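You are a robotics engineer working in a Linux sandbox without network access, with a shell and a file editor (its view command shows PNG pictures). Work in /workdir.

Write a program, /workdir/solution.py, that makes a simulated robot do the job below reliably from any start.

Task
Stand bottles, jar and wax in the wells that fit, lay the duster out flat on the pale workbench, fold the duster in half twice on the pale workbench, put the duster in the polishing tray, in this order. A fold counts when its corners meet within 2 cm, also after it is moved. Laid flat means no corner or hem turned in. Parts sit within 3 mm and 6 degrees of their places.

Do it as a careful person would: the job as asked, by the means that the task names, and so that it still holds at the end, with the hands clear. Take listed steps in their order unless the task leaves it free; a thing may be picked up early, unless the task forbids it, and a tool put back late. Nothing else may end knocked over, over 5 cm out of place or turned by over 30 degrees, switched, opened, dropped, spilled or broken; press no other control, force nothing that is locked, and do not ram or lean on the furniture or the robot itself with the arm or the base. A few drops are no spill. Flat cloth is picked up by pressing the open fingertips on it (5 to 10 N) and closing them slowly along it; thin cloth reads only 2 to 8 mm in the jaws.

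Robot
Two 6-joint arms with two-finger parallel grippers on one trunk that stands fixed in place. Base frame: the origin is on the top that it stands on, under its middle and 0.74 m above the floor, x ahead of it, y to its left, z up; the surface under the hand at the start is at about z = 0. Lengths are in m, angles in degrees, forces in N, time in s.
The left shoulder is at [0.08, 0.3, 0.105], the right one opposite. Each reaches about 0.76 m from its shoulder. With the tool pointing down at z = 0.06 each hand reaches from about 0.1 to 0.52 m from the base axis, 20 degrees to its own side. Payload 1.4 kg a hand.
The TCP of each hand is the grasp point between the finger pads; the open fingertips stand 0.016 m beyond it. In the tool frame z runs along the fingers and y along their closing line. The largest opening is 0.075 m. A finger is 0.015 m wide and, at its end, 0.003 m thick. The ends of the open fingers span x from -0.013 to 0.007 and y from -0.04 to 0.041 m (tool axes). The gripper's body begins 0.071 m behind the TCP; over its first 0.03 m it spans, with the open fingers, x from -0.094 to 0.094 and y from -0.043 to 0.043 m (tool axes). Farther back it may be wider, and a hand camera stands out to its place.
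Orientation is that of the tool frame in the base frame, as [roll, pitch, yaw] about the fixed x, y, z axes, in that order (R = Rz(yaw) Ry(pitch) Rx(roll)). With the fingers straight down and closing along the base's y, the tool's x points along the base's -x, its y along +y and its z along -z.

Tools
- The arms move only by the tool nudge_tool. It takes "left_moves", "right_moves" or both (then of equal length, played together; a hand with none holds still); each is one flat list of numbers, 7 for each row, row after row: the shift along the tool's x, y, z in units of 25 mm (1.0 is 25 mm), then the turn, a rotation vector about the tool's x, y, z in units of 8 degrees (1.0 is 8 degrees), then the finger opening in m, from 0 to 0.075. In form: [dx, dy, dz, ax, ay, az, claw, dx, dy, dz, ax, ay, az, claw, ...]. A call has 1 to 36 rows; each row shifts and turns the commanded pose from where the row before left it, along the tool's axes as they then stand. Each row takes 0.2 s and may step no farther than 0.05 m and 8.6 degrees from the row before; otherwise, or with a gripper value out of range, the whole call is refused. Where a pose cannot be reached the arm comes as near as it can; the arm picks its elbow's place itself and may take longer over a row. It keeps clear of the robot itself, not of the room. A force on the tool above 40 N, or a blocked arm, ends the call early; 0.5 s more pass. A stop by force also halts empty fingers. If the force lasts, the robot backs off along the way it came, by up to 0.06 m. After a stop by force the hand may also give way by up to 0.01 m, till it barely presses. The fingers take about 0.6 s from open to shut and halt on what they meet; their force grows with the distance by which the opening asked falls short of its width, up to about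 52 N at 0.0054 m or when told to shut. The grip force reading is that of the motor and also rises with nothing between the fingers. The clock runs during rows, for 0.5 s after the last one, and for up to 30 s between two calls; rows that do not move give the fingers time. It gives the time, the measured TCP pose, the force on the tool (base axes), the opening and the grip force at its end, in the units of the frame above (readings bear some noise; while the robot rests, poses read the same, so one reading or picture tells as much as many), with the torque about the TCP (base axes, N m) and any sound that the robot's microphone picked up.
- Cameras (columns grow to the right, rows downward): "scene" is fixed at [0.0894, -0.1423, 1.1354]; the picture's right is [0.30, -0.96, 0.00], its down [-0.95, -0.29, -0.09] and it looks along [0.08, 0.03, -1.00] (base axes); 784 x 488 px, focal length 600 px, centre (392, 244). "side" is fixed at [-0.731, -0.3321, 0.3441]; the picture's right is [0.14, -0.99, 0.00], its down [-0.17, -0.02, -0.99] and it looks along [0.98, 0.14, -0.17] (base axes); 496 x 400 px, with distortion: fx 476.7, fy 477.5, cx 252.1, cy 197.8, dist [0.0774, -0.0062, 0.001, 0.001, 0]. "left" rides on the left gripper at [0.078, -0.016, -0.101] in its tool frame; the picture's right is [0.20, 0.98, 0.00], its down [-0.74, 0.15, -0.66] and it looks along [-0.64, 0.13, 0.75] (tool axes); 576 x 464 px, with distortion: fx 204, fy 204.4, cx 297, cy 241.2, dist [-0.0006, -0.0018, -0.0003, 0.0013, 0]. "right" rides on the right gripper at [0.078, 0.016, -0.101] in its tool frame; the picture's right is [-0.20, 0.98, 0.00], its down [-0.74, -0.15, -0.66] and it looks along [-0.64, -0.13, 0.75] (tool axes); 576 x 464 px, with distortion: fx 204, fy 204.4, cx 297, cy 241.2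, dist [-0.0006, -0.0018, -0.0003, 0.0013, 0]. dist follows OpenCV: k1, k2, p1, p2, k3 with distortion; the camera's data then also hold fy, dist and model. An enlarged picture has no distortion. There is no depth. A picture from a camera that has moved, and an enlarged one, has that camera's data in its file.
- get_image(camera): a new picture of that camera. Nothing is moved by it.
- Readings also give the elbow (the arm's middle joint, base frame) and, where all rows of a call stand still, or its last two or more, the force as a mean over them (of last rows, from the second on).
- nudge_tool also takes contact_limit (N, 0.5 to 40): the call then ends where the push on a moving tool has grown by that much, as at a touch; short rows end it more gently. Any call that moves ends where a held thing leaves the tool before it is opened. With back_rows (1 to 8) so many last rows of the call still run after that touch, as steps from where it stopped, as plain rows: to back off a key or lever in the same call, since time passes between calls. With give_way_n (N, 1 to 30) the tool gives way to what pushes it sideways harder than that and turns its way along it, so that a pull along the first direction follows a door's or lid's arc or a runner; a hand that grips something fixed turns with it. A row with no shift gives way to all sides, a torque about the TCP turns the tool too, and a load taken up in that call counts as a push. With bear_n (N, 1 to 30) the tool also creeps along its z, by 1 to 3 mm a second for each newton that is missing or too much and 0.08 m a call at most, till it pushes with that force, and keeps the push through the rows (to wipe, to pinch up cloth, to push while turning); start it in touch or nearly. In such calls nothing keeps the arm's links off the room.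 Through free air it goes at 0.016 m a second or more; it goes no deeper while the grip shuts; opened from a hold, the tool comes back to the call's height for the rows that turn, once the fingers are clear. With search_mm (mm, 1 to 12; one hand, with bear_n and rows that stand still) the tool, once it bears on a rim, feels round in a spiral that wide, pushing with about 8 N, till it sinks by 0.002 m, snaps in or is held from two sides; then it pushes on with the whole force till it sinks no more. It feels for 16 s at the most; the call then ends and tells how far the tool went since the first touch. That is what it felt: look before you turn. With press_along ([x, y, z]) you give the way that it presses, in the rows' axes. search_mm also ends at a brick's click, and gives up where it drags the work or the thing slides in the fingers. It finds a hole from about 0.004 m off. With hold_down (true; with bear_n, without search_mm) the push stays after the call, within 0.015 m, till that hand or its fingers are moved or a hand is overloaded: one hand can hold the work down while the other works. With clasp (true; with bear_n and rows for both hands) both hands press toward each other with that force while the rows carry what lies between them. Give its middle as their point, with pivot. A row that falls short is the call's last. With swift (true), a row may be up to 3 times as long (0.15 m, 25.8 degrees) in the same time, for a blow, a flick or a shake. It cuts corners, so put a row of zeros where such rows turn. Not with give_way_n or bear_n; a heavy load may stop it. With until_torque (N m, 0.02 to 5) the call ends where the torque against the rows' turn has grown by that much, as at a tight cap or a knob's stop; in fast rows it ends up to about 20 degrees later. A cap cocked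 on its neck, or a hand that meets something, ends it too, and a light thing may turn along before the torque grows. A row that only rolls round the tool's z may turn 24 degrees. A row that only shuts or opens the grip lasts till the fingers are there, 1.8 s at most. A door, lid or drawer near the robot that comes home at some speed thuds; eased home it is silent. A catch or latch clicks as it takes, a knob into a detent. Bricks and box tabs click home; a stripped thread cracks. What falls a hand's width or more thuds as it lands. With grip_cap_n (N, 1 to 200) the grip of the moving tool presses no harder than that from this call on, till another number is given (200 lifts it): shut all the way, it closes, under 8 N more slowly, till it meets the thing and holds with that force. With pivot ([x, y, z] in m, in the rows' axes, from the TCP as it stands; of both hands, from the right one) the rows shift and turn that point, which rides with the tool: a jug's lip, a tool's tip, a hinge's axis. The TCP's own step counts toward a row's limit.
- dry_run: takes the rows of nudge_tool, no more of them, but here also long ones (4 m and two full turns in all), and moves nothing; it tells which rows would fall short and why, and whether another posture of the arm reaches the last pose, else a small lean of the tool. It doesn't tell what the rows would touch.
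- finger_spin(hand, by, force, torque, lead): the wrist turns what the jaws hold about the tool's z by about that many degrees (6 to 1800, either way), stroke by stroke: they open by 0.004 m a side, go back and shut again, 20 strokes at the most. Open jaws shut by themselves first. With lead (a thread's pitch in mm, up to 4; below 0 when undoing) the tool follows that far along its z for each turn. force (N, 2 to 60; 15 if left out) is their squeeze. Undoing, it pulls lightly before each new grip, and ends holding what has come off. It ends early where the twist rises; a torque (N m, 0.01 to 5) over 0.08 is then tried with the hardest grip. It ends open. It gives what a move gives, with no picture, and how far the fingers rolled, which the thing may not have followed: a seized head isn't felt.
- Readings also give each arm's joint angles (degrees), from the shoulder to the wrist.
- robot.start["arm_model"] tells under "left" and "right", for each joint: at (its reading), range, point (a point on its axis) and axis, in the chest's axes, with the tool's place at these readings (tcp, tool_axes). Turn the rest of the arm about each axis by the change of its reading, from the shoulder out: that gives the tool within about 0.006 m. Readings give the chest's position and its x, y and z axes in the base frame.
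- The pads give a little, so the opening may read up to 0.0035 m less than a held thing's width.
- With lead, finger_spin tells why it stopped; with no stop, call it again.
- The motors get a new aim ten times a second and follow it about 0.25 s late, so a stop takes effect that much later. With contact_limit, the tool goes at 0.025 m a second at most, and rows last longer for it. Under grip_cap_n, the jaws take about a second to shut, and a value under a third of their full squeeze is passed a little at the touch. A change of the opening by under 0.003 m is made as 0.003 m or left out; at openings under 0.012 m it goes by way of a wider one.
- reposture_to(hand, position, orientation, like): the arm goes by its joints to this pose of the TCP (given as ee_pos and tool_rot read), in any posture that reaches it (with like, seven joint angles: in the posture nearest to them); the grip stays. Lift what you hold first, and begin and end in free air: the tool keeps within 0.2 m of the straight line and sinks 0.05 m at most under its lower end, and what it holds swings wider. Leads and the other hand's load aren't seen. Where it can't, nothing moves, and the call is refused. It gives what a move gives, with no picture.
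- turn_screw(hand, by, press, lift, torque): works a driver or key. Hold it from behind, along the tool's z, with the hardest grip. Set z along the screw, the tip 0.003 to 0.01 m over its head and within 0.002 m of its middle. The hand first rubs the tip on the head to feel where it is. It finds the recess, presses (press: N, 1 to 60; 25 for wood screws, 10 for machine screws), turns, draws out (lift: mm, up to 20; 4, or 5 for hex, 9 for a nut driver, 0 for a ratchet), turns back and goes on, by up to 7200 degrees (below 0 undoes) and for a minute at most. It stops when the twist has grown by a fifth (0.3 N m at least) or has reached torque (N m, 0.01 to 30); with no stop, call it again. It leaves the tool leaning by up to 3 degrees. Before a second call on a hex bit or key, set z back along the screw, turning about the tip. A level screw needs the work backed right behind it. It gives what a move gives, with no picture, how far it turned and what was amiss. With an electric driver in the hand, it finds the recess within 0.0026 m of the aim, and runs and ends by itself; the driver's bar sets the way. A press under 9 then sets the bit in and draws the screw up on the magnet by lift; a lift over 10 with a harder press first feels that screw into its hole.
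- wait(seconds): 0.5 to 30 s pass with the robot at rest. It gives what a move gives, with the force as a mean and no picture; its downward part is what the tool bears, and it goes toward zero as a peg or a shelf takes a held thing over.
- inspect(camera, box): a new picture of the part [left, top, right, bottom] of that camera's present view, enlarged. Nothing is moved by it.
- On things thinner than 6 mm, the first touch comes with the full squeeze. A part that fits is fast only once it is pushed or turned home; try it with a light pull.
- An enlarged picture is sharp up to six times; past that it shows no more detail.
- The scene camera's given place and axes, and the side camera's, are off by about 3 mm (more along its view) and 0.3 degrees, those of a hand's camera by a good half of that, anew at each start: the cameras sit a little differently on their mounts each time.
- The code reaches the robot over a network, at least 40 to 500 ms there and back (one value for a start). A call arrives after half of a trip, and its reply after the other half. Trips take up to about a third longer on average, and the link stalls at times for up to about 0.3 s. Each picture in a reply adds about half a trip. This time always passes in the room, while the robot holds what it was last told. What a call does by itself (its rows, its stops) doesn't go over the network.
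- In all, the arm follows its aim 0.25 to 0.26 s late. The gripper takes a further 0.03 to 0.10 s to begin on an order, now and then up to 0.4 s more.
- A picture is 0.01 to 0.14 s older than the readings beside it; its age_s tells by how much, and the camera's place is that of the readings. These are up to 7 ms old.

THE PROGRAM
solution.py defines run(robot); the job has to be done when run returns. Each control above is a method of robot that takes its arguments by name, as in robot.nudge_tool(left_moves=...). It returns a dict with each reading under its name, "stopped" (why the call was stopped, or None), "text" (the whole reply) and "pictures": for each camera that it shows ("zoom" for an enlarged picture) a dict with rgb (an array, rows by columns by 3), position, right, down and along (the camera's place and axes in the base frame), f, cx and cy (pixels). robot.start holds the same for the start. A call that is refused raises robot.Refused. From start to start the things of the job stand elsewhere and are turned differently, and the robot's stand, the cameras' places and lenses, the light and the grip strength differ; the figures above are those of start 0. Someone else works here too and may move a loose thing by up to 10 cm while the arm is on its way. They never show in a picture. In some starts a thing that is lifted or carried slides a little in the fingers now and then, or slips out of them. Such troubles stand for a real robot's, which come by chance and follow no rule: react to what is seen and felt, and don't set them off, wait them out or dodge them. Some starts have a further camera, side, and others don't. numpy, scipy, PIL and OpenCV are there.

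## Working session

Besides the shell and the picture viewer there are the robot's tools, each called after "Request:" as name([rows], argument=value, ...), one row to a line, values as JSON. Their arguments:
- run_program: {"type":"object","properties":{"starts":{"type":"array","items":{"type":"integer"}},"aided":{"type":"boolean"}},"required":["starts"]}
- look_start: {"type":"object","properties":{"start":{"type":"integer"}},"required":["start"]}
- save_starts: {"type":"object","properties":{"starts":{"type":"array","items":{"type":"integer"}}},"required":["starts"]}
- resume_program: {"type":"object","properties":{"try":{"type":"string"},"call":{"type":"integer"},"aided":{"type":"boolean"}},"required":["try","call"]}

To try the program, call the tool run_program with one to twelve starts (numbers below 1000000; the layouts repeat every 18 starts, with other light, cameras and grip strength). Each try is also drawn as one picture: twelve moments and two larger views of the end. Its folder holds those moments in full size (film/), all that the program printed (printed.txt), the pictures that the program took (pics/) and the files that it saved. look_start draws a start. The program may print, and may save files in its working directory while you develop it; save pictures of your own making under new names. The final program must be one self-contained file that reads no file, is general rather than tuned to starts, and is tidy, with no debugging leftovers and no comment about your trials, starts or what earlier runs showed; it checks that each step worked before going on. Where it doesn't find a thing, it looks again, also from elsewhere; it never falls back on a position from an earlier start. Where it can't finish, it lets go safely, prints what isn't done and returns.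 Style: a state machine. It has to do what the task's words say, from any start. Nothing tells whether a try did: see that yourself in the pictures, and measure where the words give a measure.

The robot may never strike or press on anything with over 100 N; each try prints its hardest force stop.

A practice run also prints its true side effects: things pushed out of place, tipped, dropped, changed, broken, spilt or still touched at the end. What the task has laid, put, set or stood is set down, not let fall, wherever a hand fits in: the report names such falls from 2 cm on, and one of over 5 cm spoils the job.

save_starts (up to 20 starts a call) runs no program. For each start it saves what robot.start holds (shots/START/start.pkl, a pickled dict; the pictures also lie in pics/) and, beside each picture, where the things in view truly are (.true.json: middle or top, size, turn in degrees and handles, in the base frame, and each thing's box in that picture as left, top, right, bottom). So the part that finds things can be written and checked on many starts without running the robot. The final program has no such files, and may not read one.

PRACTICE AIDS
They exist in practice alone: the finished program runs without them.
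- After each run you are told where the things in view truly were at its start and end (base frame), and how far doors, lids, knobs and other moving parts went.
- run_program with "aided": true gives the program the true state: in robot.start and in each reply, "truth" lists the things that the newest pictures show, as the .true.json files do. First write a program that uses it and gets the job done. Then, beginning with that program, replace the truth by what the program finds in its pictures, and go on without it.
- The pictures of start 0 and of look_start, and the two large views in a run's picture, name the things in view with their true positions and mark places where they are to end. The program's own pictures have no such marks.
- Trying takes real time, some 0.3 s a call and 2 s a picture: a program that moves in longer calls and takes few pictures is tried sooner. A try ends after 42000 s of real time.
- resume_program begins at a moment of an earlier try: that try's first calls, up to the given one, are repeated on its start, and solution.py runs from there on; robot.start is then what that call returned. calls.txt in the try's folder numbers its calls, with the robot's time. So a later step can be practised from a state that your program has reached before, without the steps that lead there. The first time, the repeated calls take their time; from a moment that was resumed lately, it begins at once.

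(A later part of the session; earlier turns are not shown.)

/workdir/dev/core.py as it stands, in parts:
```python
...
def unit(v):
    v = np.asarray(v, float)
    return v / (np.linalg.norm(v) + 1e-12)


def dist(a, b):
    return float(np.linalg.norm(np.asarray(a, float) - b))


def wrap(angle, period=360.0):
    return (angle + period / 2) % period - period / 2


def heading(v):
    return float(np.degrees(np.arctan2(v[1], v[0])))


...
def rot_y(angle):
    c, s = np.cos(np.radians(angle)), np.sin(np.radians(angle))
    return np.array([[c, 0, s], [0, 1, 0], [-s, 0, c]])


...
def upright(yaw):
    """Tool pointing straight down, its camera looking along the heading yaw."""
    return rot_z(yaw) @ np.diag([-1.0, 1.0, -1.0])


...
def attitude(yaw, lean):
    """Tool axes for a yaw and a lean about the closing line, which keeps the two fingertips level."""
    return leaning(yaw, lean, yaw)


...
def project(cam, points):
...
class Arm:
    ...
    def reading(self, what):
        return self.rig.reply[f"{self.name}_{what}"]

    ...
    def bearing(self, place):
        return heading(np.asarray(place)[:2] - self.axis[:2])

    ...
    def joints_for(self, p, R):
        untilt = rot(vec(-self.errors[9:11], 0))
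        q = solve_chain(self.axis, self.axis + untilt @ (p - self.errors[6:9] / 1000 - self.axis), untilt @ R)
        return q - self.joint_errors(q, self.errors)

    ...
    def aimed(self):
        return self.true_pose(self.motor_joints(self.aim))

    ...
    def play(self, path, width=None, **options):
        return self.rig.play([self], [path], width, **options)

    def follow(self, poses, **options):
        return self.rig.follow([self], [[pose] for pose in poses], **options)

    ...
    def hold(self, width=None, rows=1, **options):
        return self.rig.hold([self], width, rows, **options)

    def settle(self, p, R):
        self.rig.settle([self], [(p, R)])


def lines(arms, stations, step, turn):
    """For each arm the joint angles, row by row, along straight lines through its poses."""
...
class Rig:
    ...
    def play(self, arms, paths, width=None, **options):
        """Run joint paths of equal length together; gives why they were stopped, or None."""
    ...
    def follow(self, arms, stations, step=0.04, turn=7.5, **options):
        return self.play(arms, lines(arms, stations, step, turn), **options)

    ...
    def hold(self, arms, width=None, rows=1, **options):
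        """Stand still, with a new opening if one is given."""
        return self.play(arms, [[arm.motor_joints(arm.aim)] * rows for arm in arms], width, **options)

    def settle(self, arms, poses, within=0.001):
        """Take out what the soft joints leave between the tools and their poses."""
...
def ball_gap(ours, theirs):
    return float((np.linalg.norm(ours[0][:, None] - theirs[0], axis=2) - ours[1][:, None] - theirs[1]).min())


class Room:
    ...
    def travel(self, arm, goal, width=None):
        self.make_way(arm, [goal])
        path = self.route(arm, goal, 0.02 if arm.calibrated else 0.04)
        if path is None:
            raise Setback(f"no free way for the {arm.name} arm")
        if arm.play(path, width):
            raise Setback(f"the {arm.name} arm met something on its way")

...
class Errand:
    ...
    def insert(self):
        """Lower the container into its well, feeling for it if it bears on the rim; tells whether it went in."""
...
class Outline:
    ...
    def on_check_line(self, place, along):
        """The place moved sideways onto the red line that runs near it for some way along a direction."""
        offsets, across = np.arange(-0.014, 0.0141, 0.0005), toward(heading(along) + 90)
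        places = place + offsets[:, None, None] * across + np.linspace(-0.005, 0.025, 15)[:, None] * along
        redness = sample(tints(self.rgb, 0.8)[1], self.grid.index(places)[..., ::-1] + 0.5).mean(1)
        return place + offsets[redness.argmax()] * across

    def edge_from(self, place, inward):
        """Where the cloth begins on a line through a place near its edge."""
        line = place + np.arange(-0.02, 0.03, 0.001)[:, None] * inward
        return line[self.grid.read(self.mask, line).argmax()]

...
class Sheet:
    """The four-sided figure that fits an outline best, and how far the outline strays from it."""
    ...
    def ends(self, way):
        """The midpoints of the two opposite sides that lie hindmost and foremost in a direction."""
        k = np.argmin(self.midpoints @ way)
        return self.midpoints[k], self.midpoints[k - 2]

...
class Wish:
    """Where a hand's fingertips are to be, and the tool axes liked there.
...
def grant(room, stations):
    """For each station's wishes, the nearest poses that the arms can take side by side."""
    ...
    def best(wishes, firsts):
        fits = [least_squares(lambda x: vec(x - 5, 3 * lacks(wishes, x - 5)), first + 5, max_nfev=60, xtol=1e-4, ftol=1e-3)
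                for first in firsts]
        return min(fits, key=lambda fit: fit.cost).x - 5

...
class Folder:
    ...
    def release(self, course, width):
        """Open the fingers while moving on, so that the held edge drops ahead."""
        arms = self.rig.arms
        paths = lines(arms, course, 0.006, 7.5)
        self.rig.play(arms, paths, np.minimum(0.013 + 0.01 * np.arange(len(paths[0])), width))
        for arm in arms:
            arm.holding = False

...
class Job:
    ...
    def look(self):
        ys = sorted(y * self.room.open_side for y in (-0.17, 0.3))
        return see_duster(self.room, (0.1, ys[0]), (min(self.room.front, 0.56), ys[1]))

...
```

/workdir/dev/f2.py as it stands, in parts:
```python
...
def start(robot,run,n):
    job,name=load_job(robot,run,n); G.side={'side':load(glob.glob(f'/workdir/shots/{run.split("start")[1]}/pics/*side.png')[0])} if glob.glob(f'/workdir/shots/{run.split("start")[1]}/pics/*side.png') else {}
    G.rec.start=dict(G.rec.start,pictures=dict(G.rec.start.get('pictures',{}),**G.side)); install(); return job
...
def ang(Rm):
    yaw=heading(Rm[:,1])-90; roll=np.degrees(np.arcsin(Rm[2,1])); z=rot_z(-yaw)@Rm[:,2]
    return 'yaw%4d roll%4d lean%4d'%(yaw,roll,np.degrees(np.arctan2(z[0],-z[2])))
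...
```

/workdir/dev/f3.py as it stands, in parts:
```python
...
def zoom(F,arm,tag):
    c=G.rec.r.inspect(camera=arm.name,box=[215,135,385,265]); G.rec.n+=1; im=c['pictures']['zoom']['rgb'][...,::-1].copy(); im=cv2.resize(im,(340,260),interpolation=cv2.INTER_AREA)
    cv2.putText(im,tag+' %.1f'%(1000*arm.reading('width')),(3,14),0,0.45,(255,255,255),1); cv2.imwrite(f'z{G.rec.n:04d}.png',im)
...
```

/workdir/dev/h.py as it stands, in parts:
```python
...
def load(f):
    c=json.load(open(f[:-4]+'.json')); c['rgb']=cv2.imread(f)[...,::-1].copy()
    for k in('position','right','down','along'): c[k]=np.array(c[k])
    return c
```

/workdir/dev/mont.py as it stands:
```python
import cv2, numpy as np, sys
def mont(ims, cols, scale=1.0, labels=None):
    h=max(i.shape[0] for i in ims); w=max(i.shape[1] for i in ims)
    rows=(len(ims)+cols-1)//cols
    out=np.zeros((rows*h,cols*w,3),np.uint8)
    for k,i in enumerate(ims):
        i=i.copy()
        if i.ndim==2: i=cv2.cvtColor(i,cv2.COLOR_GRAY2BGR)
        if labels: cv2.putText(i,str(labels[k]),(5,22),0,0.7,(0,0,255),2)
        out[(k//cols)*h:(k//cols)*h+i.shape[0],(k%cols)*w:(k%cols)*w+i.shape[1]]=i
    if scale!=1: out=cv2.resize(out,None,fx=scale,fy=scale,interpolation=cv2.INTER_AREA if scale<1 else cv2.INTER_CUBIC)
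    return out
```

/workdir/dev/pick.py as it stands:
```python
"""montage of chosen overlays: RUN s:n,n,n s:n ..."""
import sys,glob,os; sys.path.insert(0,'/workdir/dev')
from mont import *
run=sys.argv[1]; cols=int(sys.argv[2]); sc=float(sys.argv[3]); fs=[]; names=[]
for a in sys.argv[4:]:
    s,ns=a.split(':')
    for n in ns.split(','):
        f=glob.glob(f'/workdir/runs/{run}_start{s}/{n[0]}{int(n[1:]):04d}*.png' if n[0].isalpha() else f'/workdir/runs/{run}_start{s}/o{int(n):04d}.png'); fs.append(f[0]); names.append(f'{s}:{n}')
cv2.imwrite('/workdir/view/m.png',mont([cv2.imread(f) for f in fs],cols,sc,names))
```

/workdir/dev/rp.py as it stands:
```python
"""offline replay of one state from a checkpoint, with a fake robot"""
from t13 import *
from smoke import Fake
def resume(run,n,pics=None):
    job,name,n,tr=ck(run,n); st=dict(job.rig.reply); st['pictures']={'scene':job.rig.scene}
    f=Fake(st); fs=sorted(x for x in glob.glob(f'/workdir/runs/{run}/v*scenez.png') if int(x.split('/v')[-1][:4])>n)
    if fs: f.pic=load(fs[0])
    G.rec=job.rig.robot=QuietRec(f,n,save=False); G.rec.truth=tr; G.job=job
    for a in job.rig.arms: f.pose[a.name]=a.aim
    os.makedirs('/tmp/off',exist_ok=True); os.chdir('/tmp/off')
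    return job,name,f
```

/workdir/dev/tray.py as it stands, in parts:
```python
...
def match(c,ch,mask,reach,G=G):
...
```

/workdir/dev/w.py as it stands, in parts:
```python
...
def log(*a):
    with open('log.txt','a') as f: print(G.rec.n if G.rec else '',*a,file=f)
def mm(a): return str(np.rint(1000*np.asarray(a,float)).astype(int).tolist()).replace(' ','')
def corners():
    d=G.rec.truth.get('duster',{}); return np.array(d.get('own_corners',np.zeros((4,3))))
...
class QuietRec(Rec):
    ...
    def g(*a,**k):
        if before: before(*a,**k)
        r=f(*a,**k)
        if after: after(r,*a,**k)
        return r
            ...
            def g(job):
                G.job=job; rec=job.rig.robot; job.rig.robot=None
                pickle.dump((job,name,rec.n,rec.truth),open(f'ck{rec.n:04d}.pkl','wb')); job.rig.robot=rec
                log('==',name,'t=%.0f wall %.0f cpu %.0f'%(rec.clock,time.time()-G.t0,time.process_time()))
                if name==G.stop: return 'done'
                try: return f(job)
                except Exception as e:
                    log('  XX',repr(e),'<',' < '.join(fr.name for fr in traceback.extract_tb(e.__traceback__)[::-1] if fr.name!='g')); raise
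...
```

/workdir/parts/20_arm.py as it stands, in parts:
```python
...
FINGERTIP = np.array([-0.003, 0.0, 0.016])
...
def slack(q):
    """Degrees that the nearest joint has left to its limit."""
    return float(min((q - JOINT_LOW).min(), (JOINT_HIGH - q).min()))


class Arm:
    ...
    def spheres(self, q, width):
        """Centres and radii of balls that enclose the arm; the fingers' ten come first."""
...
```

```bash
cd /workdir; cat > dev/lays.py <<'E'
"""each gentle lay: held corners, pinch, and corner defects before/after (mm from a fitted square)"""
import sys,re,glob,numpy as np,itertools
def defects(C):
    C=np.array(C,float); S=np.array([[0,0],[1,0],[1,1],[0,1]])*354.; best=None
    for T in(S,S[:,::-1]):
        for keep in itertools.combinations(range(4),2):
            k=list(keep); a=(C[k[1],:2]-C[k[0],:2])@[1,1j]; b=(T[k[1]]-T[k[0]])@[1,1j]; r=a/b/abs(a/b)
            P=(T@[1,1j]-(T[k]@[1,1j]).mean())*r+(C[k,:2]@[1,1j]).mean(); d=abs(P-C[:,:2]@[1,1j]); c=np.minimum(d,15).sum()
            if best is None or c<best[0]: best=(c,d)
    return [f'{int(d):3d}'+('^' if z>7 else ' ') for d,z in zip(best[1],C[:,2])]
for f in sorted(glob.glob(f'/workdir/runs/{sys.argv[1]}_start*/log.txt')):
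    s=f.split('start')[1].split('/')[0]; prev=take=kind=None
    for l in open(f):
        m=re.match(r'(\d+) see (\S+) (\S+) top (\S+) share (\S+) (\S+) stray (\d+)',l)
        if m:
            D=defects(eval(m[2]))
            if kind and kind[0]=='G' and float(m[3])>0.86:
                h=[int(p[4][1]) for p in take]; o=[k for k in range(4) if k not in h]
                print(f'{s:>2} {m[1]:>4}',kind,' '.join(f'y{int(p[2])-turn:4d} l{p[3]:3d} d{p[4][3:]:>3}' for p in take),'| held',''.join(prev[k] for k in h),'>',''.join(D[k] for k in h),'| free',''.join(prev[k] for k in o),'>',''.join(D[k] for k in o),m[3],'s'+m[7])
            prev=D; kind=None
        m=re.match(r'\d+ take (.*)',l)
        if m: take=eval(m[1])
        m=re.match(r'\d+ +(inward|outward) (True|False)? ?span (\S+) turn (\S+)',l)
        if m: kind={'True':'G','False':'i',None:'O'}[m[2]]+m[3][2:5]+f' t{int(m[4]):4d}'; turn=int(m[4])
E
python3 dev/lays.py 094
```

```text
 0  413 G321 t   0 y -90 l  0 d 38 y  89 l  0 d 36 | held   4   4  >  18   0  | free 597^590^ >   0  13^ 0.97 s13
 0  441 G308 t -85 y   0 l 20 d 37 y  89 l-10 d 36 | held   0  18  >   0   0  | free  13^  0  >  15^  4  1.0 s10
 0  489 G346 t  -3 y -90 l -5 d 37 y  89 l 10 d 37 | held   1  20  >   1   3  | free  11^  1  >  15^  1  0.99 s10
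 0  536 G313 t  -4 y -90 l  0 d 18 y  89 l  0 d 37 | held  12  12  > 477   0  | free 592 631^ >   0 484^ 0.98 s14
 0  584 G324 t   6 y -89 l  0 d 37 y  90 l  0 d 21 | held  11  11  >   0   3  | free 657^578  >  16^  0  0.98 s6
12  336 G268 t -89 y   0 l 25 d 38 y  89 l  0 d 14 | held  13  45  >   0  30^ | free  45  86  >   0  12  0.97 s12
12  385 G330 t   2 y -89 l  0 d 34 y  90 l  0 d 29 | held 638 609^ >   0  15^ | free   8   8  >   2   2  0.99 s9
12  434 G325 t   2 y -89 l  0 d 35 y  90 l  0 d 36 | held   4   4  > 690   3  | free 648 596^ > 692   3^ 0.94 s28
12  459 G316 t   0 y -90 l -5 d 17 y  89 l  5 d 37 | held 690   3  >  30   0  | free 692   3^ >   0  14^ 0.96 s12
12  483 G317 t   0 y -89 l -5 d 16 y  90 l  5 d 37 | held  30   0  >  34   1  | free   0  14^ >   1  13^ 0.98 s11
12  550 G319 t   0 y -89 l  0 d 12 y  90 l  0 d 38 | held 579 586  > 470   3  | free   7   7^ >   3 478^ 0.98 s19
12  597 G300 t -84 y   0 l 15 d 37 y  89 l-10 d 25 | held   3   3  >   0   1  | free 682 679^ >   0  21^ 1.0 s14
12  620 G347 t  -6 y -90 l  0 d 33 y  89 l  0 d 34 | held   0   1  >   1   2  | free   0  21^ >   1  21^ 0.99 s13
12  644 G337 t   1 y -89 l -5 d 33 y  90 l  0 d 37 | held   1   2  >   1   1  | free   1  21^ >   1  20^ 0.99 s13
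12  669 G338 t   0 y -89 l -5 d 34 y  90 l  0 d 36 | held   1   1  >   1   1  | free   1  20^ >   1  22^ 0.99 s13
14  323 G285 t -88 y   0 l 10 d 32 y  45 l-20 d 16 | held 615 588  >   0 665^ | free  10  10^ >   0 699  0.95 s135
14  400 G332 t   0 y -89 l  0 d 42 y  90 l  0 d 44 | held 104 108  >   0   0  | free   0^  0  >   4   3  0.99 s5
14  699 G334 t  -9 y -90 l  0 d 42 y  89 l  0 d 45 | held   6   6  >   3   0  | free 601 647  >   5   0  1.0 s5
 2  329 G281 t  93 y -45 l-10 d 24 y   0 l 15 d 32 | held  72^  1  >  16   1  | free   1^109  >   7^  1  0.98 s9
 2  394 G336 t   0 y -89 l  0 d 15 y  90 l  0 d  9 | held 639 645^ >   0   0^ | free   0   0  > 644 637  0.92 s4
 2  419 G337 t   0 y -89 l  0 d 16 y  90 l  0 d 11 | held   0   0^ > 640 644^ | free 644 637  >   0   0  0.9 s4
 2  462 G340 t   3 y -89 l  0 d 40 y  90 l  0 d 39 | held   0   0  >   2   0  | free 558 582  >   3   0  1.0 s4
 3  238 G263 t -25 y -90 l  0 d 23 y  89 l 40 d 38 | held 473 105  > 122   2  | free 105 502  >   8^  2  0.91 s46
 3  267 G312 t  89 y -89 l -5 d 38 y   0 l 25 d 33 | held   2   8^ >   1   8  | free   2 122  >   1   4  1.0 s6
 3  474 G338 t  -2 y -90 l  0 d 31 y  89 l  0 d 33 | held 117  80  >   1   1  | free   0   0^ >   1   1  1.0 s6
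 3  738 G332 t  -4 y -90 l  0 d 33 y  89 l  0 d 34 | held 599 630  >   2   3  | free   5   5^ >   5   2  1.0 s6
 4  404 G299 t   2 y -89 l  5 d 30 y  90 l -5 d 35 | held  18  18  >   1  47  | free 164 124  >  73   1  0.9 s7
 4  495 G314 t  -7 y -90 l  0 d 39 y  89 l  0 d 38 | held 160^134  >  50^  0  | free   7   7  >   0   7  0.93 s20
 4  541 G267 t  -5 y -90 l  0 d 53 y  89 l 10 d 36 | held 157^115  >  40^  1  | free  13  13  >   9   1  0.98 s41
 4  585 G268 t -10 y -90 l  0 d 38 y  89 l  5 d 36 | held  67  56  >  69   0  | free  67 103  >  14   0  0.96 s47
 4  612 G291 t  89 y -45 l-10 d 44 y  45 l  0 d 49 | held   0   0  >   5  15^ | free  14  69  >   5  20^ 0.96 s18
 4  684 G314 t   7 y -89 l  0 d 30 y  90 l  0 d 49 | held   3   3  >   1   6  | free 136 111^ >   1  28^ 0.98 s18
 5  414 G308 t  -5 y -90 l  5 d 37 y  89 l  5 d 28 | held   6  82  >  68   0  | free  57   6  >   0  69  0.89 s6
 5  480 G341 t  -7 y -90 l  0 d 36 y  89 l  0 d 32 | held   2   2^ >   3   0  | free 146^198  >   3   0  0.98 s5
 5  672 G291 t -90 y   0 l 10 d 36 y  45 l-25 d 23 | held   6  70^ >   3  29  | free  42^  6  >   3^ 15  0.97 s19
 8  280 G309 t  -3 y -90 l  0 d 14 y  89 l  0 d 38 | held 516 555  >  55   6  | free   2   2  >   0   0  0.97 s19
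 8  324 G319 t  -6 y -90 l  0 d 20 y  89 l  0 d 41 | held 517 574  >  74   2  | free   4   4^ >   0   0  0.95 s23
 8  371 G293 t  12 y -89 l  0 d 37 y  45 l  0 d 18 | held  53 645  >   0  99^ | free  53 662  >   0  10^ 0.89 s13
 8  416 G299 t  -7 y -90 l  0 d 17 y  89 l  5 d 39 | held 532 610^ >  43   0  | free  13  13  >   0   1  0.98 s8
 8  480 G343 t  11 y -89 l  0 d 40 y  90 l -5 d 22 | held  13  13^ >   1  44  | free 594 504  >   1  14^ 0.93 s8
 8  616 G340 t   0 y -89 l  0 d 38 y  90 l -5 d 42 | held   5   5  >   0   4  | free 156 151^ >   0  61^ 0.96 s25
 8  640 G336 t   0 y -90 l  0 d 38 y  90 l  0 d 40 | held   0   4  >   1   3  | free   0  61^ >   1  62^ 0.98 s25
```

```bash
cd /workdir; cat > dev/t30.py <<'E'
from h import *
import core,glob,json,cv2
from core import *
from mont import mont
ims=[];names=[]
for s,n,k in((12,597,3),(12,620,3),(12,385,3),(12,483,1),(0,584,1),(0,441,1),(4,684,1),(8,616,3),(8,640,3),(4,585,1),(8,280,3),(4,541,1)):
    f=glob.glob(f'/workdir/runs/094_start{s}/v{n:04d}*.json')[0]; c=json.load(open(f)); rgb=cv2.imread(f[:-4]+'png')
    cam={a:np.array(b) if isinstance(b,list) and a!='truth' else b for a,b in c.items()}; cam['rgb']=rgb
    t=c['truth']; d=[x for x in t if x.get('name')=='duster'][0]; C=np.array(d['own_corners']); u,v=project(cam,C[k]).astype(int)
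    R=45; p=cv2.copyMakeBorder(rgb,R,R,R,R,0)[v:v+2*R,u:u+2*R]; p=cv2.resize(p,(400,400),interpolation=cv2.INTER_CUBIC); cv2.circle(p,(200,200),3,(255,0,0)); ims.append(p); names.append(f'{s}:{n} z{C[k,2]} top{d["top_z"]}')
cv2.imwrite('/workdir/view/m.png',mont(ims,4,1,names))
E
dev/py dev/t30.py
```

```text
(no output)
```

View /workdir/view/m.png

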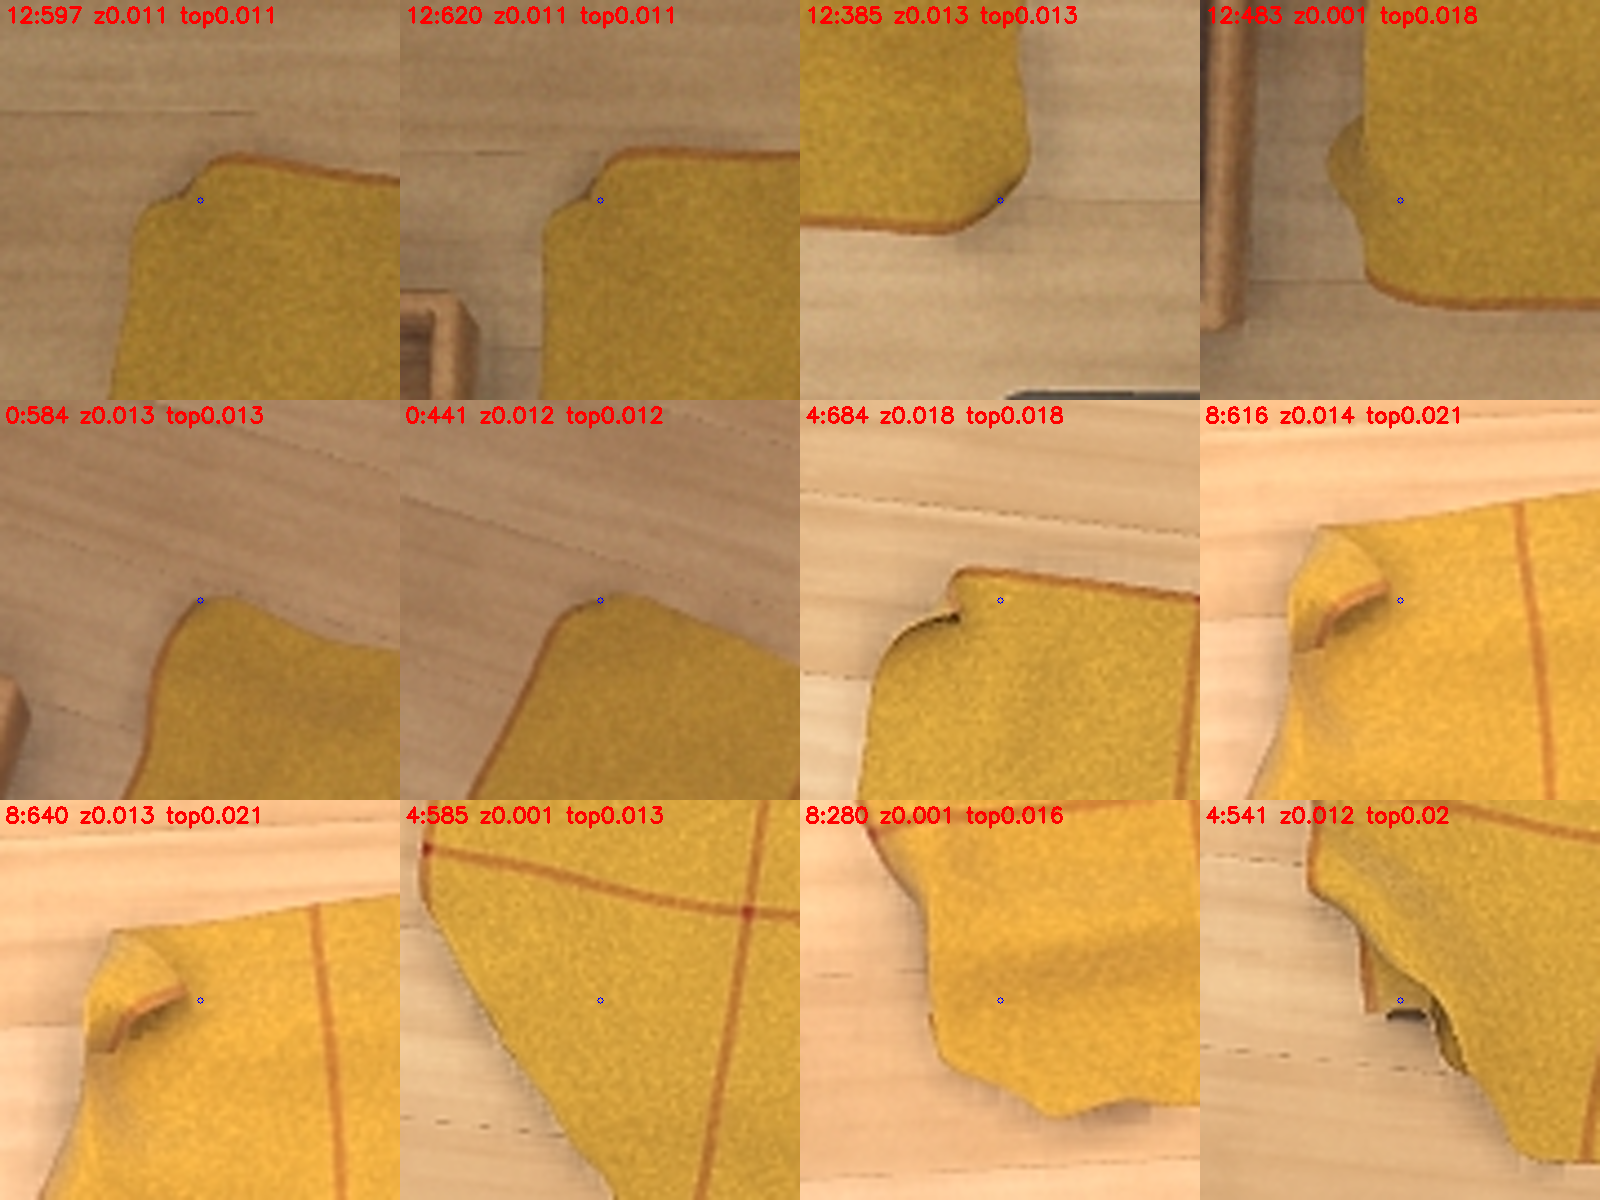

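```bash
cd /workdir
sed -n 1,275p parts/20_arm.py | grep -n "def \|class " ; sed -n '/^class Rig/,$p' parts/20_arm.py; grep -h 'see' runs/094_start*/log.txt | awk '$7>0.45 && $7<0.53 && $10<10' | cut -c1-150; cat dev/dry.py | head -60
```

```text
15:def chain(axis, q):
27:def solve_chain(axis, p, R):
42:def slack(q):
47:class Arm:
50:    def __init__(self, rig, name):
63:    def reading(self, what):
66:    def motor_pose(self):
70:    def motor_joints(self, pose=None):
73:    def bearing(self, place):
76:    def radius(self, place):
80:    def joint_errors(q, errors):
84:    def true_pose(self, q, errors=None):
90:    def joints_for(self, p, R):
95:    def pose(self):
98:    def aimed(self):
101:    def tip(self):
105:    def raised(self, height):
112:    def true_camera(self, cam, q, errors=None):
121:    def learn(self, cam, q, seen, covariance):
129:    def misfit(self, errors):
137:    def spheres(self, q, width):
154:    def resting_spheres(self):
159:    def sweep(self, q0, q1):
167:    def rows(self, path, widths):
175:    def note_aim(self, path, options):
187:    def play(self, path, width=None, **options):
190:    def follow(self, poses, **options):
193:    def shift(self, by, **options):
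196:    def hold(self, width=None, rows=1, **options):
199:    def settle(self, p, R):
203:def lines(arms, stations, step, turn):
215:class Rig:
218:    def __init__(self, robot):
223:    def other(self, arm):
226:    def play(self, arms, paths, width=None, **options):
241:    def follow(self, arms, stations, step=0.04, turn=7.5, **options):
244:    def shift(self, arms, by, **options):
247:    def rise(self, arms, height, **options):
250:    def hold(self, arms, width=None, rows=1, **options):
254:    def settle(self, arms, poses, within=0.001):
265:    def picture(self, camera):
268:    def close_up(self, camera, view, points, pad=4):
class Rig:
    """The robot's calls, with the last readings kept."""

    def __init__(self, robot):
        self.robot, self.reply = robot, robot.start
        self.scene = robot.start["pictures"]["scene"]
        self.arms = [Arm(self, "left"), Arm(self, "right")]

    def other(self, arm):
        return self.arms[arm is self.arms[0]]

    def play(self, arms, paths, width=None, **options):
        """Run joint paths of equal length together; gives why they were stopped, or None."""
        if any(min(map(slack, path)) < min(slack(arm.motor_joints(arm.aim)), 0) - 2 for arm, path in zip(arms, paths)):
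            raise Setback("a pose on the way is out of reach")
        widths = [np.broadcast_to(arm.width if width is None else width, len(paths[0])) for arm in arms]
        for first in range(0, len(paths[0]), 36):
            parts = [path[first:first + 36] for path in paths]
            moves = {f"{arm.name}_moves": arm.rows(part, w[first:]) for arm, part, w in zip(arms, parts, widths)}
            self.reply = self.robot.nudge_tool(**moves, **options)
            for arm, part in zip(arms, parts):
                arm.note_aim(part, options)
            if self.reply["stopped"]:
                return self.reply["stopped"]
        return "a hand fell short of its pose" if any(arm.fell_short for arm in arms) else None

    def follow(self, arms, stations, step=0.04, turn=7.5, **options):
        return self.play(arms, lines(arms, stations, step, turn), **options)

    def shift(self, arms, by, **options):
        return self.follow(arms, [[(p + by, R) for p, R in (arm.aimed() for arm in arms)]], **options)

    def rise(self, arms, height, **options):
        return self.follow(arms, [[arm.raised(height) for arm in arms]], step=0.015, **options)

    def hold(self, arms, width=None, rows=1, **options):
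        """Stand still, with a new opening if one is given."""
        return self.play(arms, [[arm.motor_joints(arm.aim)] * rows for arm in arms], width, **options)

    def settle(self, arms, poses, within=0.001):
        """Take out what the soft joints leave between the tools and their poses."""
        for _ in range(3):
            if all(dist(p, now) < within and np.linalg.norm(rotvec(axes.T @ R)) < 700 * within
                   for (p, R), (now, axes) in zip(poses, (arm.pose() for arm in arms))):
                break
            for arm in arms:
                arm.aim = arm.motor_pose()
            if self.follow(arms, [poses]):
                break

    def picture(self, camera):
        return self.robot.get_image(camera=camera)["pictures"][camera]

    def close_up(self, camera, view, points, pad=4):
        """An enlarged picture of the part of a view that holds the points."""
        size = np.array(view["rgb"].shape[1::-1])
        pixels = project(view, points)
        low = np.clip(pixels.min(0) - pad, 0, size - 24)
        high = np.clip(pixels.max(0) + pad, low + 24, size)
        return self.robot.inspect(camera=camera, box=[int(v) for v in (*low, *high)])["pictures"]["zoom"]

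"""run solution.py against the fake robot from a checkpoint"""
from rp import *
import f2,runpy
def start(robot,run,n):
    job,name,f=resume(run,n); G.side={'side':job.rig.scene}; G.rec.start['pictures']={'scene':job.rig.scene}; install(); return job
f2.start=start
if os.path.exists('/tmp/off/log.txt'): os.remove('/tmp/off/log.txt')
t=time.time(); runpy.run_path('/workdir/solution.py')['run'](None); print('%.0f s cpu, %d rows'%(time.time()-t,G.rec.r.rows))
```

```bash
cd /workdir; for f in runs/094_start*/log.txt runs/085_start*/log.txt; do grep -A1 '== fold_again' $f | grep see | cut -c1-170 | sed "s#^#${f:5:12} #"; done; sed -n 156,213p parts/20_arm.py
```

```text
094_start0/l 603 see [[377,154,1],[369,142,14],[376,-201,7],[375,-202,6]] 0.52 top 0.014 share 0.49 [354,177,354,173] stray 6 whole 1 [19, 355, 356, 343, 344, 1]
094_start14/ 418 see [[374,-163,3],[374,-159,8],[376,195,2],[375,191,1]] 0.5 top 0.012 share 0.50 [177,352,177,354] stray 5 whole 1 [6, 358, 354, 354, 350, 4]
094_start14/ 718 see [[370,199,1],[370,193,2],[379,-158,4],[377,-158,3]] 0.52 top 0.012 share 0.50 [353,178,351,175] stray 4 whole 1 [6, 357, 357, 351, 351, 2]
094_start2/l 347 see [[373,-150,1],[367,-141,18],[371,206,2],[367,205,1]] 0.5 top 0.018 share 0.48 [175,351,169,351] stray 10 whole 1 [20, 356, 355, 347, 346, 4]
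094_start2/l 481 see [[376,-151,1],[370,-152,1],[374,206,1],[373,204,6]] 0.51 top 0.015 share 0.49 [356,169,356,178] stray 5 whole 1 [6, 357, 355, 358, 356, 5]
094_start3/l 285 see [[377,205,1],[380,-150,1],[384,-155,1],[378,197,1]] 0.49 top 0.013 share 0.49 [354,175,354,170] stray 5 whole 1 [355, 360, 8, 6, 347, 352]
094_start3/l 492 see [[381,203,1],[383,-154,1],[383,-153,2],[381,199,2]] 0.5 top 0.008 share 0.50 [175,354,175,354] stray 5 whole 1 [357, 356, 4, 1, 353, 352]
094_start3/l 756 see [[382,205,2],[382,-150,4],[384,-155,3],[382,200,1]] 0.51 top 0.008 share 0.50 [356,173,355,176] stray 3 whole 1 [355, 360, 5, 5, 350, 355]
094_start5/l 499 see [[379,203,1],[378,-154,1],[379,-154,6],[378,201,2]] 0.51 top 0.008 share 0.50 [177,352,175,354] stray 4 whole 1 [357, 357, 2, 5, 355, 355]
085_start0/l 309 see [[373,147,1],[374,151,2],[377,-202,3],[358,-186,1]] 0.5 top 0.016 share 0.48 [173,349,170,352] stray 7 whole 1 [4, 349, 333, 353, 337, 24]
085_start3/l 321 see [[385,-154,2],[384,-153,1],[377,204,1],[377,198,2]] 0.51 top 0.012 share 0.49 [355,174,353,174] stray 5 whole 1 [1, 358, 352, 357, 351, 6]
085_start9/l 333 see [[374,205,1],[373,-152,1],[374,-155,4],[374,199,6]] 0.51 top 0.006 share 0.50 [353,176,356,176] stray 5 whole 1 [357, 360, 7, 4, 351, 354]
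085_start9/l 524 see [[370,-153,5],[371,-156,5],[374,201,1],[374,199,4]] 0.5 top 0.006 share 0.50 [174,354,174,354] stray 3 whole 1 [3, 354, 352, 357, 355, 3]
            self.rest = self.aim, self.spheres(self.motor_joints(self.aim), OPEN)
        return self.rest[1]

    def sweep(self, q0, q1):
        """Joint angles, one set for each row, along a straight line in joint space."""
        poses = [chain(self.axis, q0 + (q1 - q0) * k / 8)[:2] for k in range(9)]
        longest = max(max(dist(a[0], b[0]) / 0.044, np.linalg.norm(rotvec(a[1].T @ b[1])) / 8)
                      for a, b in zip(poses, poses[1:]))
        count = int(max(1, np.ceil(8 * longest)))
        return [q0 + (q1 - q0) * k / count for k in range(1, count + 1)]

    def rows(self, path, widths):
        rows, (p0, R0) = [], self.aim
        for q, self.width in zip(path, widths):
            p1, R1, _ = chain(self.axis, q)
            rows += vec(R0.T @ (p1 - p0) / 0.025, rotvec(R0.T @ R1) / 8, self.width).tolist()
            p0, R0 = p1, R1
        return rows

    def note_aim(self, path, options):
        """Keep track of the commanded pose, which a stop or a press leaves off the path's end."""
        text, (now, axes) = self.rig.reply["text"], self.motor_pose()
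        p, R = chain(self.axis, path[-1])[:2]
        if "the measured one" in text:
            p, R = now, axes
        elif self.rig.reply["stopped"] or "search_mm" in options:
            p, R = now, min((chain(self.axis, q) for q in path), key=lambda pose: dist(pose[0], now))[1]
        elif "bear_n" in options:
            p = vec(p[:2], now[2])
        self.aim, self.fell_short = (p, R), f"{self.name} hand out of reach" in text and dist(p, now) > 0.015

    def play(self, path, width=None, **options):
        return self.rig.play([self], [path], width, **options)

    def follow(self, poses, **options):
        return self.rig.follow([self], [[pose] for pose in poses], **options)

    def shift(self, by, **options):
        return self.rig.shift([self], by, **options)

    def hold(self, width=None, rows=1, **options):
        return self.rig.hold([self], width, rows, **options)

    def settle(self, p, R):
        self.rig.settle([self], [(p, R)])


def lines(arms, stations, step, turn):
    """For each arm the joint angles, row by row, along straight lines through its poses."""
    paths, last = [[] for _ in arms], [arm.aimed() for arm in arms]
    for poses in stations:
        moves = [(p1 - p0, rotvec(R0.T @ R1)) for (p0, R0), (p1, R1) in zip(last, poses)]
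        count = int(np.ceil(max(max(np.linalg.norm(d) / step, np.linalg.norm(w) / turn, 1) for d, w in moves)))
        for arm, path, (p, R), (d, w) in zip(arms, paths, last, moves):
            path += [arm.joints_for(p + d * k / count, R @ rot(w * k / count)) for k in range(1, count + 1)]
        last = poses
    return paths
```

```bash
cd /workdir; cat >> dev/f3.py <<'E'
class EdgeGrip:
    def __init__(s,arm,place,inward,depth,profile,lean=0):
        s.arm,s.place,s.inward,s.depth,s.profile=arm,place,inward,depth,profile
        s.yaw=min((heading(inward)+k for k in(90,-90)),key=lambda y:abs(wrap(y-arm.bearing(place)))); s.width=profile[0][0]; s.end=place+depth*inward; s.lean=lean
    def pose(s,w,z,h=None):
        if h is None: h=np.interp(-w,[-k[0] for k in s.profile],[k[1] for k in s.profile])
        a=np.degrees(np.arcsin(h/max(w,0.013))); T=rot(np.cross(vec(s.inward,0),UP)*-a)
        R=T@upright(s.yaw)@rot_y(s.lean)
        return vec(s.end,z+max(0,-h-0.003))+T@vec(-s.inward,0)*w/2-R@FINGERTIP,R
def scoop(F,g,force,tag,pics=True):
    arm,w0=g.arm,g.width
    if arm.tip()[2]>0.1: F.room.travel(arm,arm.joints_for(*g.pose(w0,0.05)),w0)
    arm.follow([g.pose(w0,0.024)],step=0.02,width=w0); arm.settle(*g.pose(w0,0.024)); arm.follow([g.pose(w0,0.009)],step=0.008)
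    down=(g.pose(w0,0)[1].T@-UP).tolist(); last=[w0]
    def press(ws):
        z=arm.aimed()[0][2]-g.pose(last[0],0)[0][2]; last[0]=ws[-1]
        r=F.rig.play([arm],[[arm.joints_for(*g.pose(w,z)) for w in ws]],ws,bear_n=force,press_along=down)
        if r: log('   stopped',r)
    ws=np.arange(w0,0.0129,-0.0031)
    press([w0]*9+list(np.repeat(ws,2)))
    if pics: zoom(F,arm,tag)
    press([0]*4); arm.hold(rows=2,grip_cap_n=40)
    arm.follow([g.pose(0,0.022,0)],step=0.01,grip_cap_n=200); zoom(F,arm,tag); log(tag,mm(g.place),arm.reading('width'),mm(corners())); arm.holding=True; arm.attitude=(g.yaw,0)
def side_by_side(F,grips,stations,give=(3,4,14)):
    x=[g.end[0] for g in grips]; mid=np.mean(x); span=dist(grips[0].end,grips[1].end)+0.003
    return grant(F.room,[[Wish(g.arm,vec(mid+np.sign(g.end[0]-mid)*span/2,F.side*y,z),upright(90*np.sign(g.yaw)),w,give) for g in grips] for y,z,w in stations])
def fold2(F,o,prof_m,prof_c,depth_m=0.032,depth_c=0.03,bias=0.0,pk=peek):
    closed,loose=Sheet(o).ends(vec(1,0)); v=unit(loose-closed); off=vec(0,bias*F.side); arms=F.rig.arms
    M=o.edge_from(o.on_check_line(loose-0.01*v,-v)+off,-v); C=o.edge_from(o.on_check_line(closed+0.01*v,v)+off,v); log('M,C',mm(M),mm(C),'mid',mm(loose),mm(closed))
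    gm,gc=EdgeGrip(F.near,M,-v,depth_m,prof_m),EdgeGrip(F.far,C,v,depth_c,prof_c); grips=[gm,gc][::F.side]
    y=(M[1]+C[1])/2*F.side; L=0.178
    lift=[(y,z,0) for z in(0.04,0.08,0.13,0.19)]
    out=[(0.1,0.19,0),(0.18,0.19,0),(0.265,0.188,0)]
    lay=[(0.26,0.172,0),(0.17,0.14,0),(0.11,0.095,0),(0.06,0.045,0),(0.025,0.012,0)]
    leave=[(0.015,0.012,0.03),(0.0,0.018,0.03),(-0.02,0.028,0.03),(-0.02,0.07,0.03)]
    course=side_by_side(F,grips,lift+out+lay+leave,(3,14,3))
    for st,c in zip(lift+out+lay,course): log('   ',st,[ang(R) for p,R in c])
    scoop(F,gm,8,'M'); scoop(F,gc,8,'C'); x=(M[0]+C[0])/2
    F.hands.run(arms,lines(arms,course[:4]+course[3:4]*3,0.02,7.5)); pk(F,'hang',vec(x,y*F.side),0.12,0.2)
    F.hands.run(arms,lines(arms,course[4:7]+course[6:7]*3,0.025,7.5)); pk(F,'out',vec(x,0.25*F.side),0.12,0.2)
    F.hands.run(arms,lines(arms,course[7:9],0.015,7.5)); pk(F,'touch',vec(x,0.2*F.side),0.12,0.16)
    F.hands.run(arms,lines(arms,course[9:-4],0.02,7.5)); pk(F,'laid',vec(x,0.1*F.side),0.12,0.05)
    F.release(course[-4:],0.03); pk(F,'released',vec(x,0.1*F.side),0.12,0.05)
E
cat > solution.py <<'E'
import sys; sys.path.insert(0,'/workdir/dev')
import f2
from f3 import *
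def run(robot):
    job=f2.start(robot,'085_start9',330); F=job.folder
    o=job.look()
    fold2(F,o,[(0.043,-0.005),(0.028,-0.005),(0.02,0),(0.013,0.004)],[(0.04,-0.003),(0.026,-0.003),(0.013,0.001)])
    job.look()
E
dev/py dev/dry.py; cat /tmp/off/log.txt | cut -c1-200
```

```text
3 s cpu, 301 rows
333 see [[374,205,1],[373,-152,1],[374,-155,4],[374,199,6]] 0.51 top 0.006 share 0.50 [353,176,356,176] stray 5 whole 1 [357, 360, 7, 4, 351, 354]
333 M,C [379,23] [204,25] mid [379,26] [204,25]
333     (np.float64(0.024083928701560363), 0.04, 0) ['yaw -91 roll  -2 lean  23', 'yaw  87 roll  -1 lean  38']
333     (np.float64(0.024083928701560363), 0.08, 0) ['yaw -91 roll  -2 lean  23', 'yaw  87 roll  -1 lean  38']
333     (np.float64(0.024083928701560363), 0.13, 0) ['yaw -91 roll  -2 lean  22', 'yaw  87 roll  -1 lean  38']
333     (np.float64(0.024083928701560363), 0.19, 0) ['yaw -91 roll  -1 lean  30', 'yaw  87 roll  -2 lean  34']
333     (0.1, 0.19, 0) ['yaw -90 roll  -1 lean  34', 'yaw  87 roll  -2 lean  31']
333     (0.18, 0.19, 0) ['yaw -85 roll   1 lean  50', 'yaw  87 roll  -4 lean  31']
333     (0.265, 0.188, 0) ['yaw -69 roll   5 lean  59', 'yaw  78 roll  -5 lean  45']
333     (0.26, 0.172, 0) ['yaw -71 roll   5 lean  56', 'yaw  79 roll  -5 lean  42']
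333     (0.17, 0.14, 0) ['yaw -87 roll   0 lean  31', 'yaw  85 roll  -3 lean  36']
333     (0.11, 0.095, 0) ['yaw -87 roll   0 lean  30', 'yaw  85 roll  -3 lean  35']
333     (0.06, 0.045, 0) ['yaw -88 roll   0 lean  26', 'yaw  86 roll  -2 lean  37']
333     (0.025, 0.012, 0) ['yaw -88 roll   0 lean  26', 'yaw  86 roll  -2 lean  37']
342 M [379,23] 0.0019 [[374,205,1],[373,-152,1],[374,-155,4],[374,199,6]]
351 C [204,25] 0.0019 [[374,205,1],[373,-152,1],[374,-155,4],[374,199,6]]
353   hang [0.0019, 0.0019] ['[349,24,190]', '[232,24,190]'] [[374,205,1],[373,-152,1],[374,-155,4],[374,199,6]] [357, 360, 7, 4, 351, 354]
355   out [0.0019, 0.0019] ['[349,265,188]', '[232,265,188]'] [[374,205,1],[373,-152,1],[374,-155,4],[374,199,6]] [357, 360, 7, 4, 351, 354]
357   touch [0.0019, 0.0019] ['[349,170,140]', '[232,170,140]'] [[374,205,1],[373,-152,1],[374,-155,4],[374,199,6]] [357, 360, 7, 4, 351, 354]
359   laid [0.0019, 0.0019] ['[349,25,12]', '[232,25,12]'] [[374,205,1],[373,-152,1],[374,-155,4],[374,199,6]] [357, 360, 7, 4, 351, 354]
360   laid [0.0019, 0.0019] ['[349,25,12]', '[232,25,12]'] [[374,205,1],[373,-152,1],[374,-155,4],[374,199,6]] [357, 360, 7, 4, 351, 354]
362   released [np.float64(0.03), np.float64(0.03)] ['[349,-20,70]', '[232,-20,70]'] [[374,205,1],[373,-152,1],[374,-155,4],[374,199,6]] [357, 360, 7, 4, 351, 354]
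363   released [0.03, 0.03] ['[349,-20,70]', '[232,-20,70]'] [[374,205,1],[373,-152,1],[374,-155,4],[374,199,6]] [357, 360, 7, 4, 351, 354]
366 see [[374,205,1],[373,-152,1],[374,-155,4],[374,199,6]] 0.51 top 0.006 share 0.50 [353,176,356,176] stray 4 whole 1 [357, 360, 7, 4, 351, 354]
```

```bash
cd /workdir; sed -n 137,153p parts/20_arm.py; cat > dev/t31.py <<'E'
from rp import *
from f3 import *
job,name,f=resume('085_start9',330); F=job.folder
def P(arm,x,y,z,yaw,lean,roll): # roll>0: body toward +x
    R=rot_y(roll)@upright(yaw)@rot_y(0); R=rot_y(roll)@attitude(yaw,lean); return arm.joints_for(vec(x,y,z)-R@FINGERTIP,R)
for y,z in((0.025,0.01),(0.025,0.19),(0.15,0.19),(0.265,0.19)):
  for ln,rn,lf,rf in((0,0,0,0),(0,-10,0,-10),(0,0,0,-15),(0,10,0,0),(0,20,0,0),(20,0,0,0),(40,0,0,0),(20,0,20,0),(20,0,40,0),(0,0,40,0),(0,10,30,-10),(0,-20,40,-20)):
    a=P(F.near,.349,y,z,-90,ln,rn); b=P(F.far,.232,y,z,90,lf,rf)
    print(y,z,(ln,rn,lf,rf),'gap',mm(ball_gap(F.near.spheres(a,0),F.far.spheres(b,0.04))),'slack %.0f %.0f'%(slack(a),slack(b)))
E
dev/py dev/t31.py
```

```text
    def spheres(self, q, width):
        """Centres and radii of balls that enclose the arm; the fingers' ten come first."""
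        p, R = self.true_pose(q)
        shoulder, elbow, wrist, hand = chain(self.axis, q)[2]
        crank = elbow + 0.06 * rot_z(q[0]) @ rot_y(q[1] + q[2] - 90)[:, 2]
        finger = [(-0.003, 0.002, 0.008, 0.008), (-0.012, 0.005, -0.012, 0.014), (-0.008, 0.01, -0.036, 0.015),
                  (-0.04, 0.01, -0.035, 0.016), (-0.078, 0.01, -0.05, 0.016)]
        balls = [(x, s * (width / 2 + y), z, r) for x, y, z, r in finger for s in (-1, 1)]
        balls += [(x, y, -0.08, 0.026) for x in (-0.02, -0.07) for y in (-0.02, 0.02)]
        balls += [(0.085, -0.016 * self.side, -0.105, 0.02), (0.035, 0, -0.115, 0.015), (-0.044, 0, -0.12, 0.035)]
        balls = np.array(balls)
        motor = hand - 0.066 * rot_z(q[0]) @ rot_y(q[1:4].sum())[:, 0]
        links = [motor, hand, wrist, elbow, crank]
        links += [a + (b - a) * t for a, b in ((shoulder, elbow), (crank, wrist)) for t in (0.25, 0.5, 0.75)]
        return (np.vstack([p + balls[:, :3] @ R.T, links]),
                vec(balls[:, 3], 0.043, 0.045, 0.05, 0.055, 0.045, [0.04] * 6))

0.025 0.01 (0, 0, 0, 0) gap -25 slack 19 20
0.025 0.01 (0, -10, 0, -10) gap -16 slack 29 26
0.025 0.01 (0, 0, 0, -15) gap 11 slack 19 29
0.025 0.01 (0, 10, 0, 0) gap -18 slack 7 20
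0.025 0.01 (0, 20, 0, 0) gap -35 slack -7 20
0.025 0.01 (20, 0, 0, 0) gap -16 slack 40 20
0.025 0.01 (40, 0, 0, 0) gap -14 slack 48 20
0.025 0.01 (20, 0, 20, 0) gap -5 slack 40 45
0.025 0.01 (20, 0, 40, 0) gap 14 slack 40 37
0.025 0.01 (0, 0, 40, 0) gap -2 slack 19 37
0.025 0.01 (0, 10, 30, -10) gap 36 slack 7 42
0.025 0.01 (0, -20, 40, -20) gap -2 slack 39 27
0.025 0.19 (0, 0, 0, 0) gap -42 slack -45 -36
0.025 0.19 (0, -10, 0, -10) gap -57 slack -17 -19
0.025 0.19 (0, 0, 0, -15) gap -35 slack -45 -15
0.025 0.19 (0, 10, 0, 0) gap -43 slack -71 -36
0.025 0.19 (0, 20, 0, 0) gap -43 slack -104 -36
0.025 0.19 (20, 0, 0, 0) gap -28 slack -3 -36
0.025 0.19 (40, 0, 0, 0) gap -21 slack 19 -36
0.025 0.19 (20, 0, 20, 0) gap -20 slack -3 3
0.025 0.19 (20, 0, 40, 0) gap 17 slack -3 29
0.025 0.19 (0, 0, 40, 0) gap -22 slack -45 29
0.025 0.19 (0, 10, 30, -10) gap -16 slack -71 23
0.025 0.19 (0, -20, 40, -20) gap -1 slack -3 42
0.15 0.19 (0, 0, 0, 0) gap 289 slack -14 -168
0.15 0.19 (0, -10, 0, -10) gap 197 slack -3 -146
0.15 0.19 (0, 0, 0, -15) gap 180 slack -14 -135
0.15 0.19 (0, 10, 0, 0) gap 297 slack -27 -168
0.15 0.19 (0, 20, 0, 0) gap 304 slack -46 -168
0.15 0.19 (20, 0, 0, 0) gap 316 slack -3 -168
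0.15 0.19 (40, 0, 0, 0) gap 335 slack 4 -168
0.15 0.19 (20, 0, 20, 0) gap 20 slack -3 -50
0.15 0.19 (20, 0, 40, 0) gap 19 slack -3 28
0.15 0.19 (0, 0, 40, 0) gap -18 slack -14 28
0.15 0.19 (0, 10, 30, -10) gap -35 slack -27 15
0.15 0.19 (0, -20, 40, -20) gap -12 slack 8 41
0.265 0.19 (0, 0, 0, 0) gap 42 slack -11 -373
0.265 0.19 (0, -10, 0, -10) gap 60 slack -0 -360
0.265 0.19 (0, 0, 0, -15) gap 40 slack -11 -353
0.265 0.19 (0, 10, 0, 0) gap 11 slack -22 -373
0.265 0.19 (0, 20, 0, 0) gap -17 slack -34 -373
0.265 0.19 (20, 0, 0, 0) gap 53 slack -11 -373
0.265 0.19 (40, 0, 0, 0) gap 55 slack -15 -373
0.265 0.19 (20, 0, 20, 0) gap 381 slack -11 -270
0.265 0.19 (20, 0, 40, 0) gap 51 slack -11 -55
0.265 0.19 (0, 0, 40, 0) gap 20 slack -11 -55
0.265 0.19 (0, 10, 30, -10) gap 106 slack -22 -107
0.265 0.19 (0, -20, 40, -20) gap -35 slack 11 -15
```

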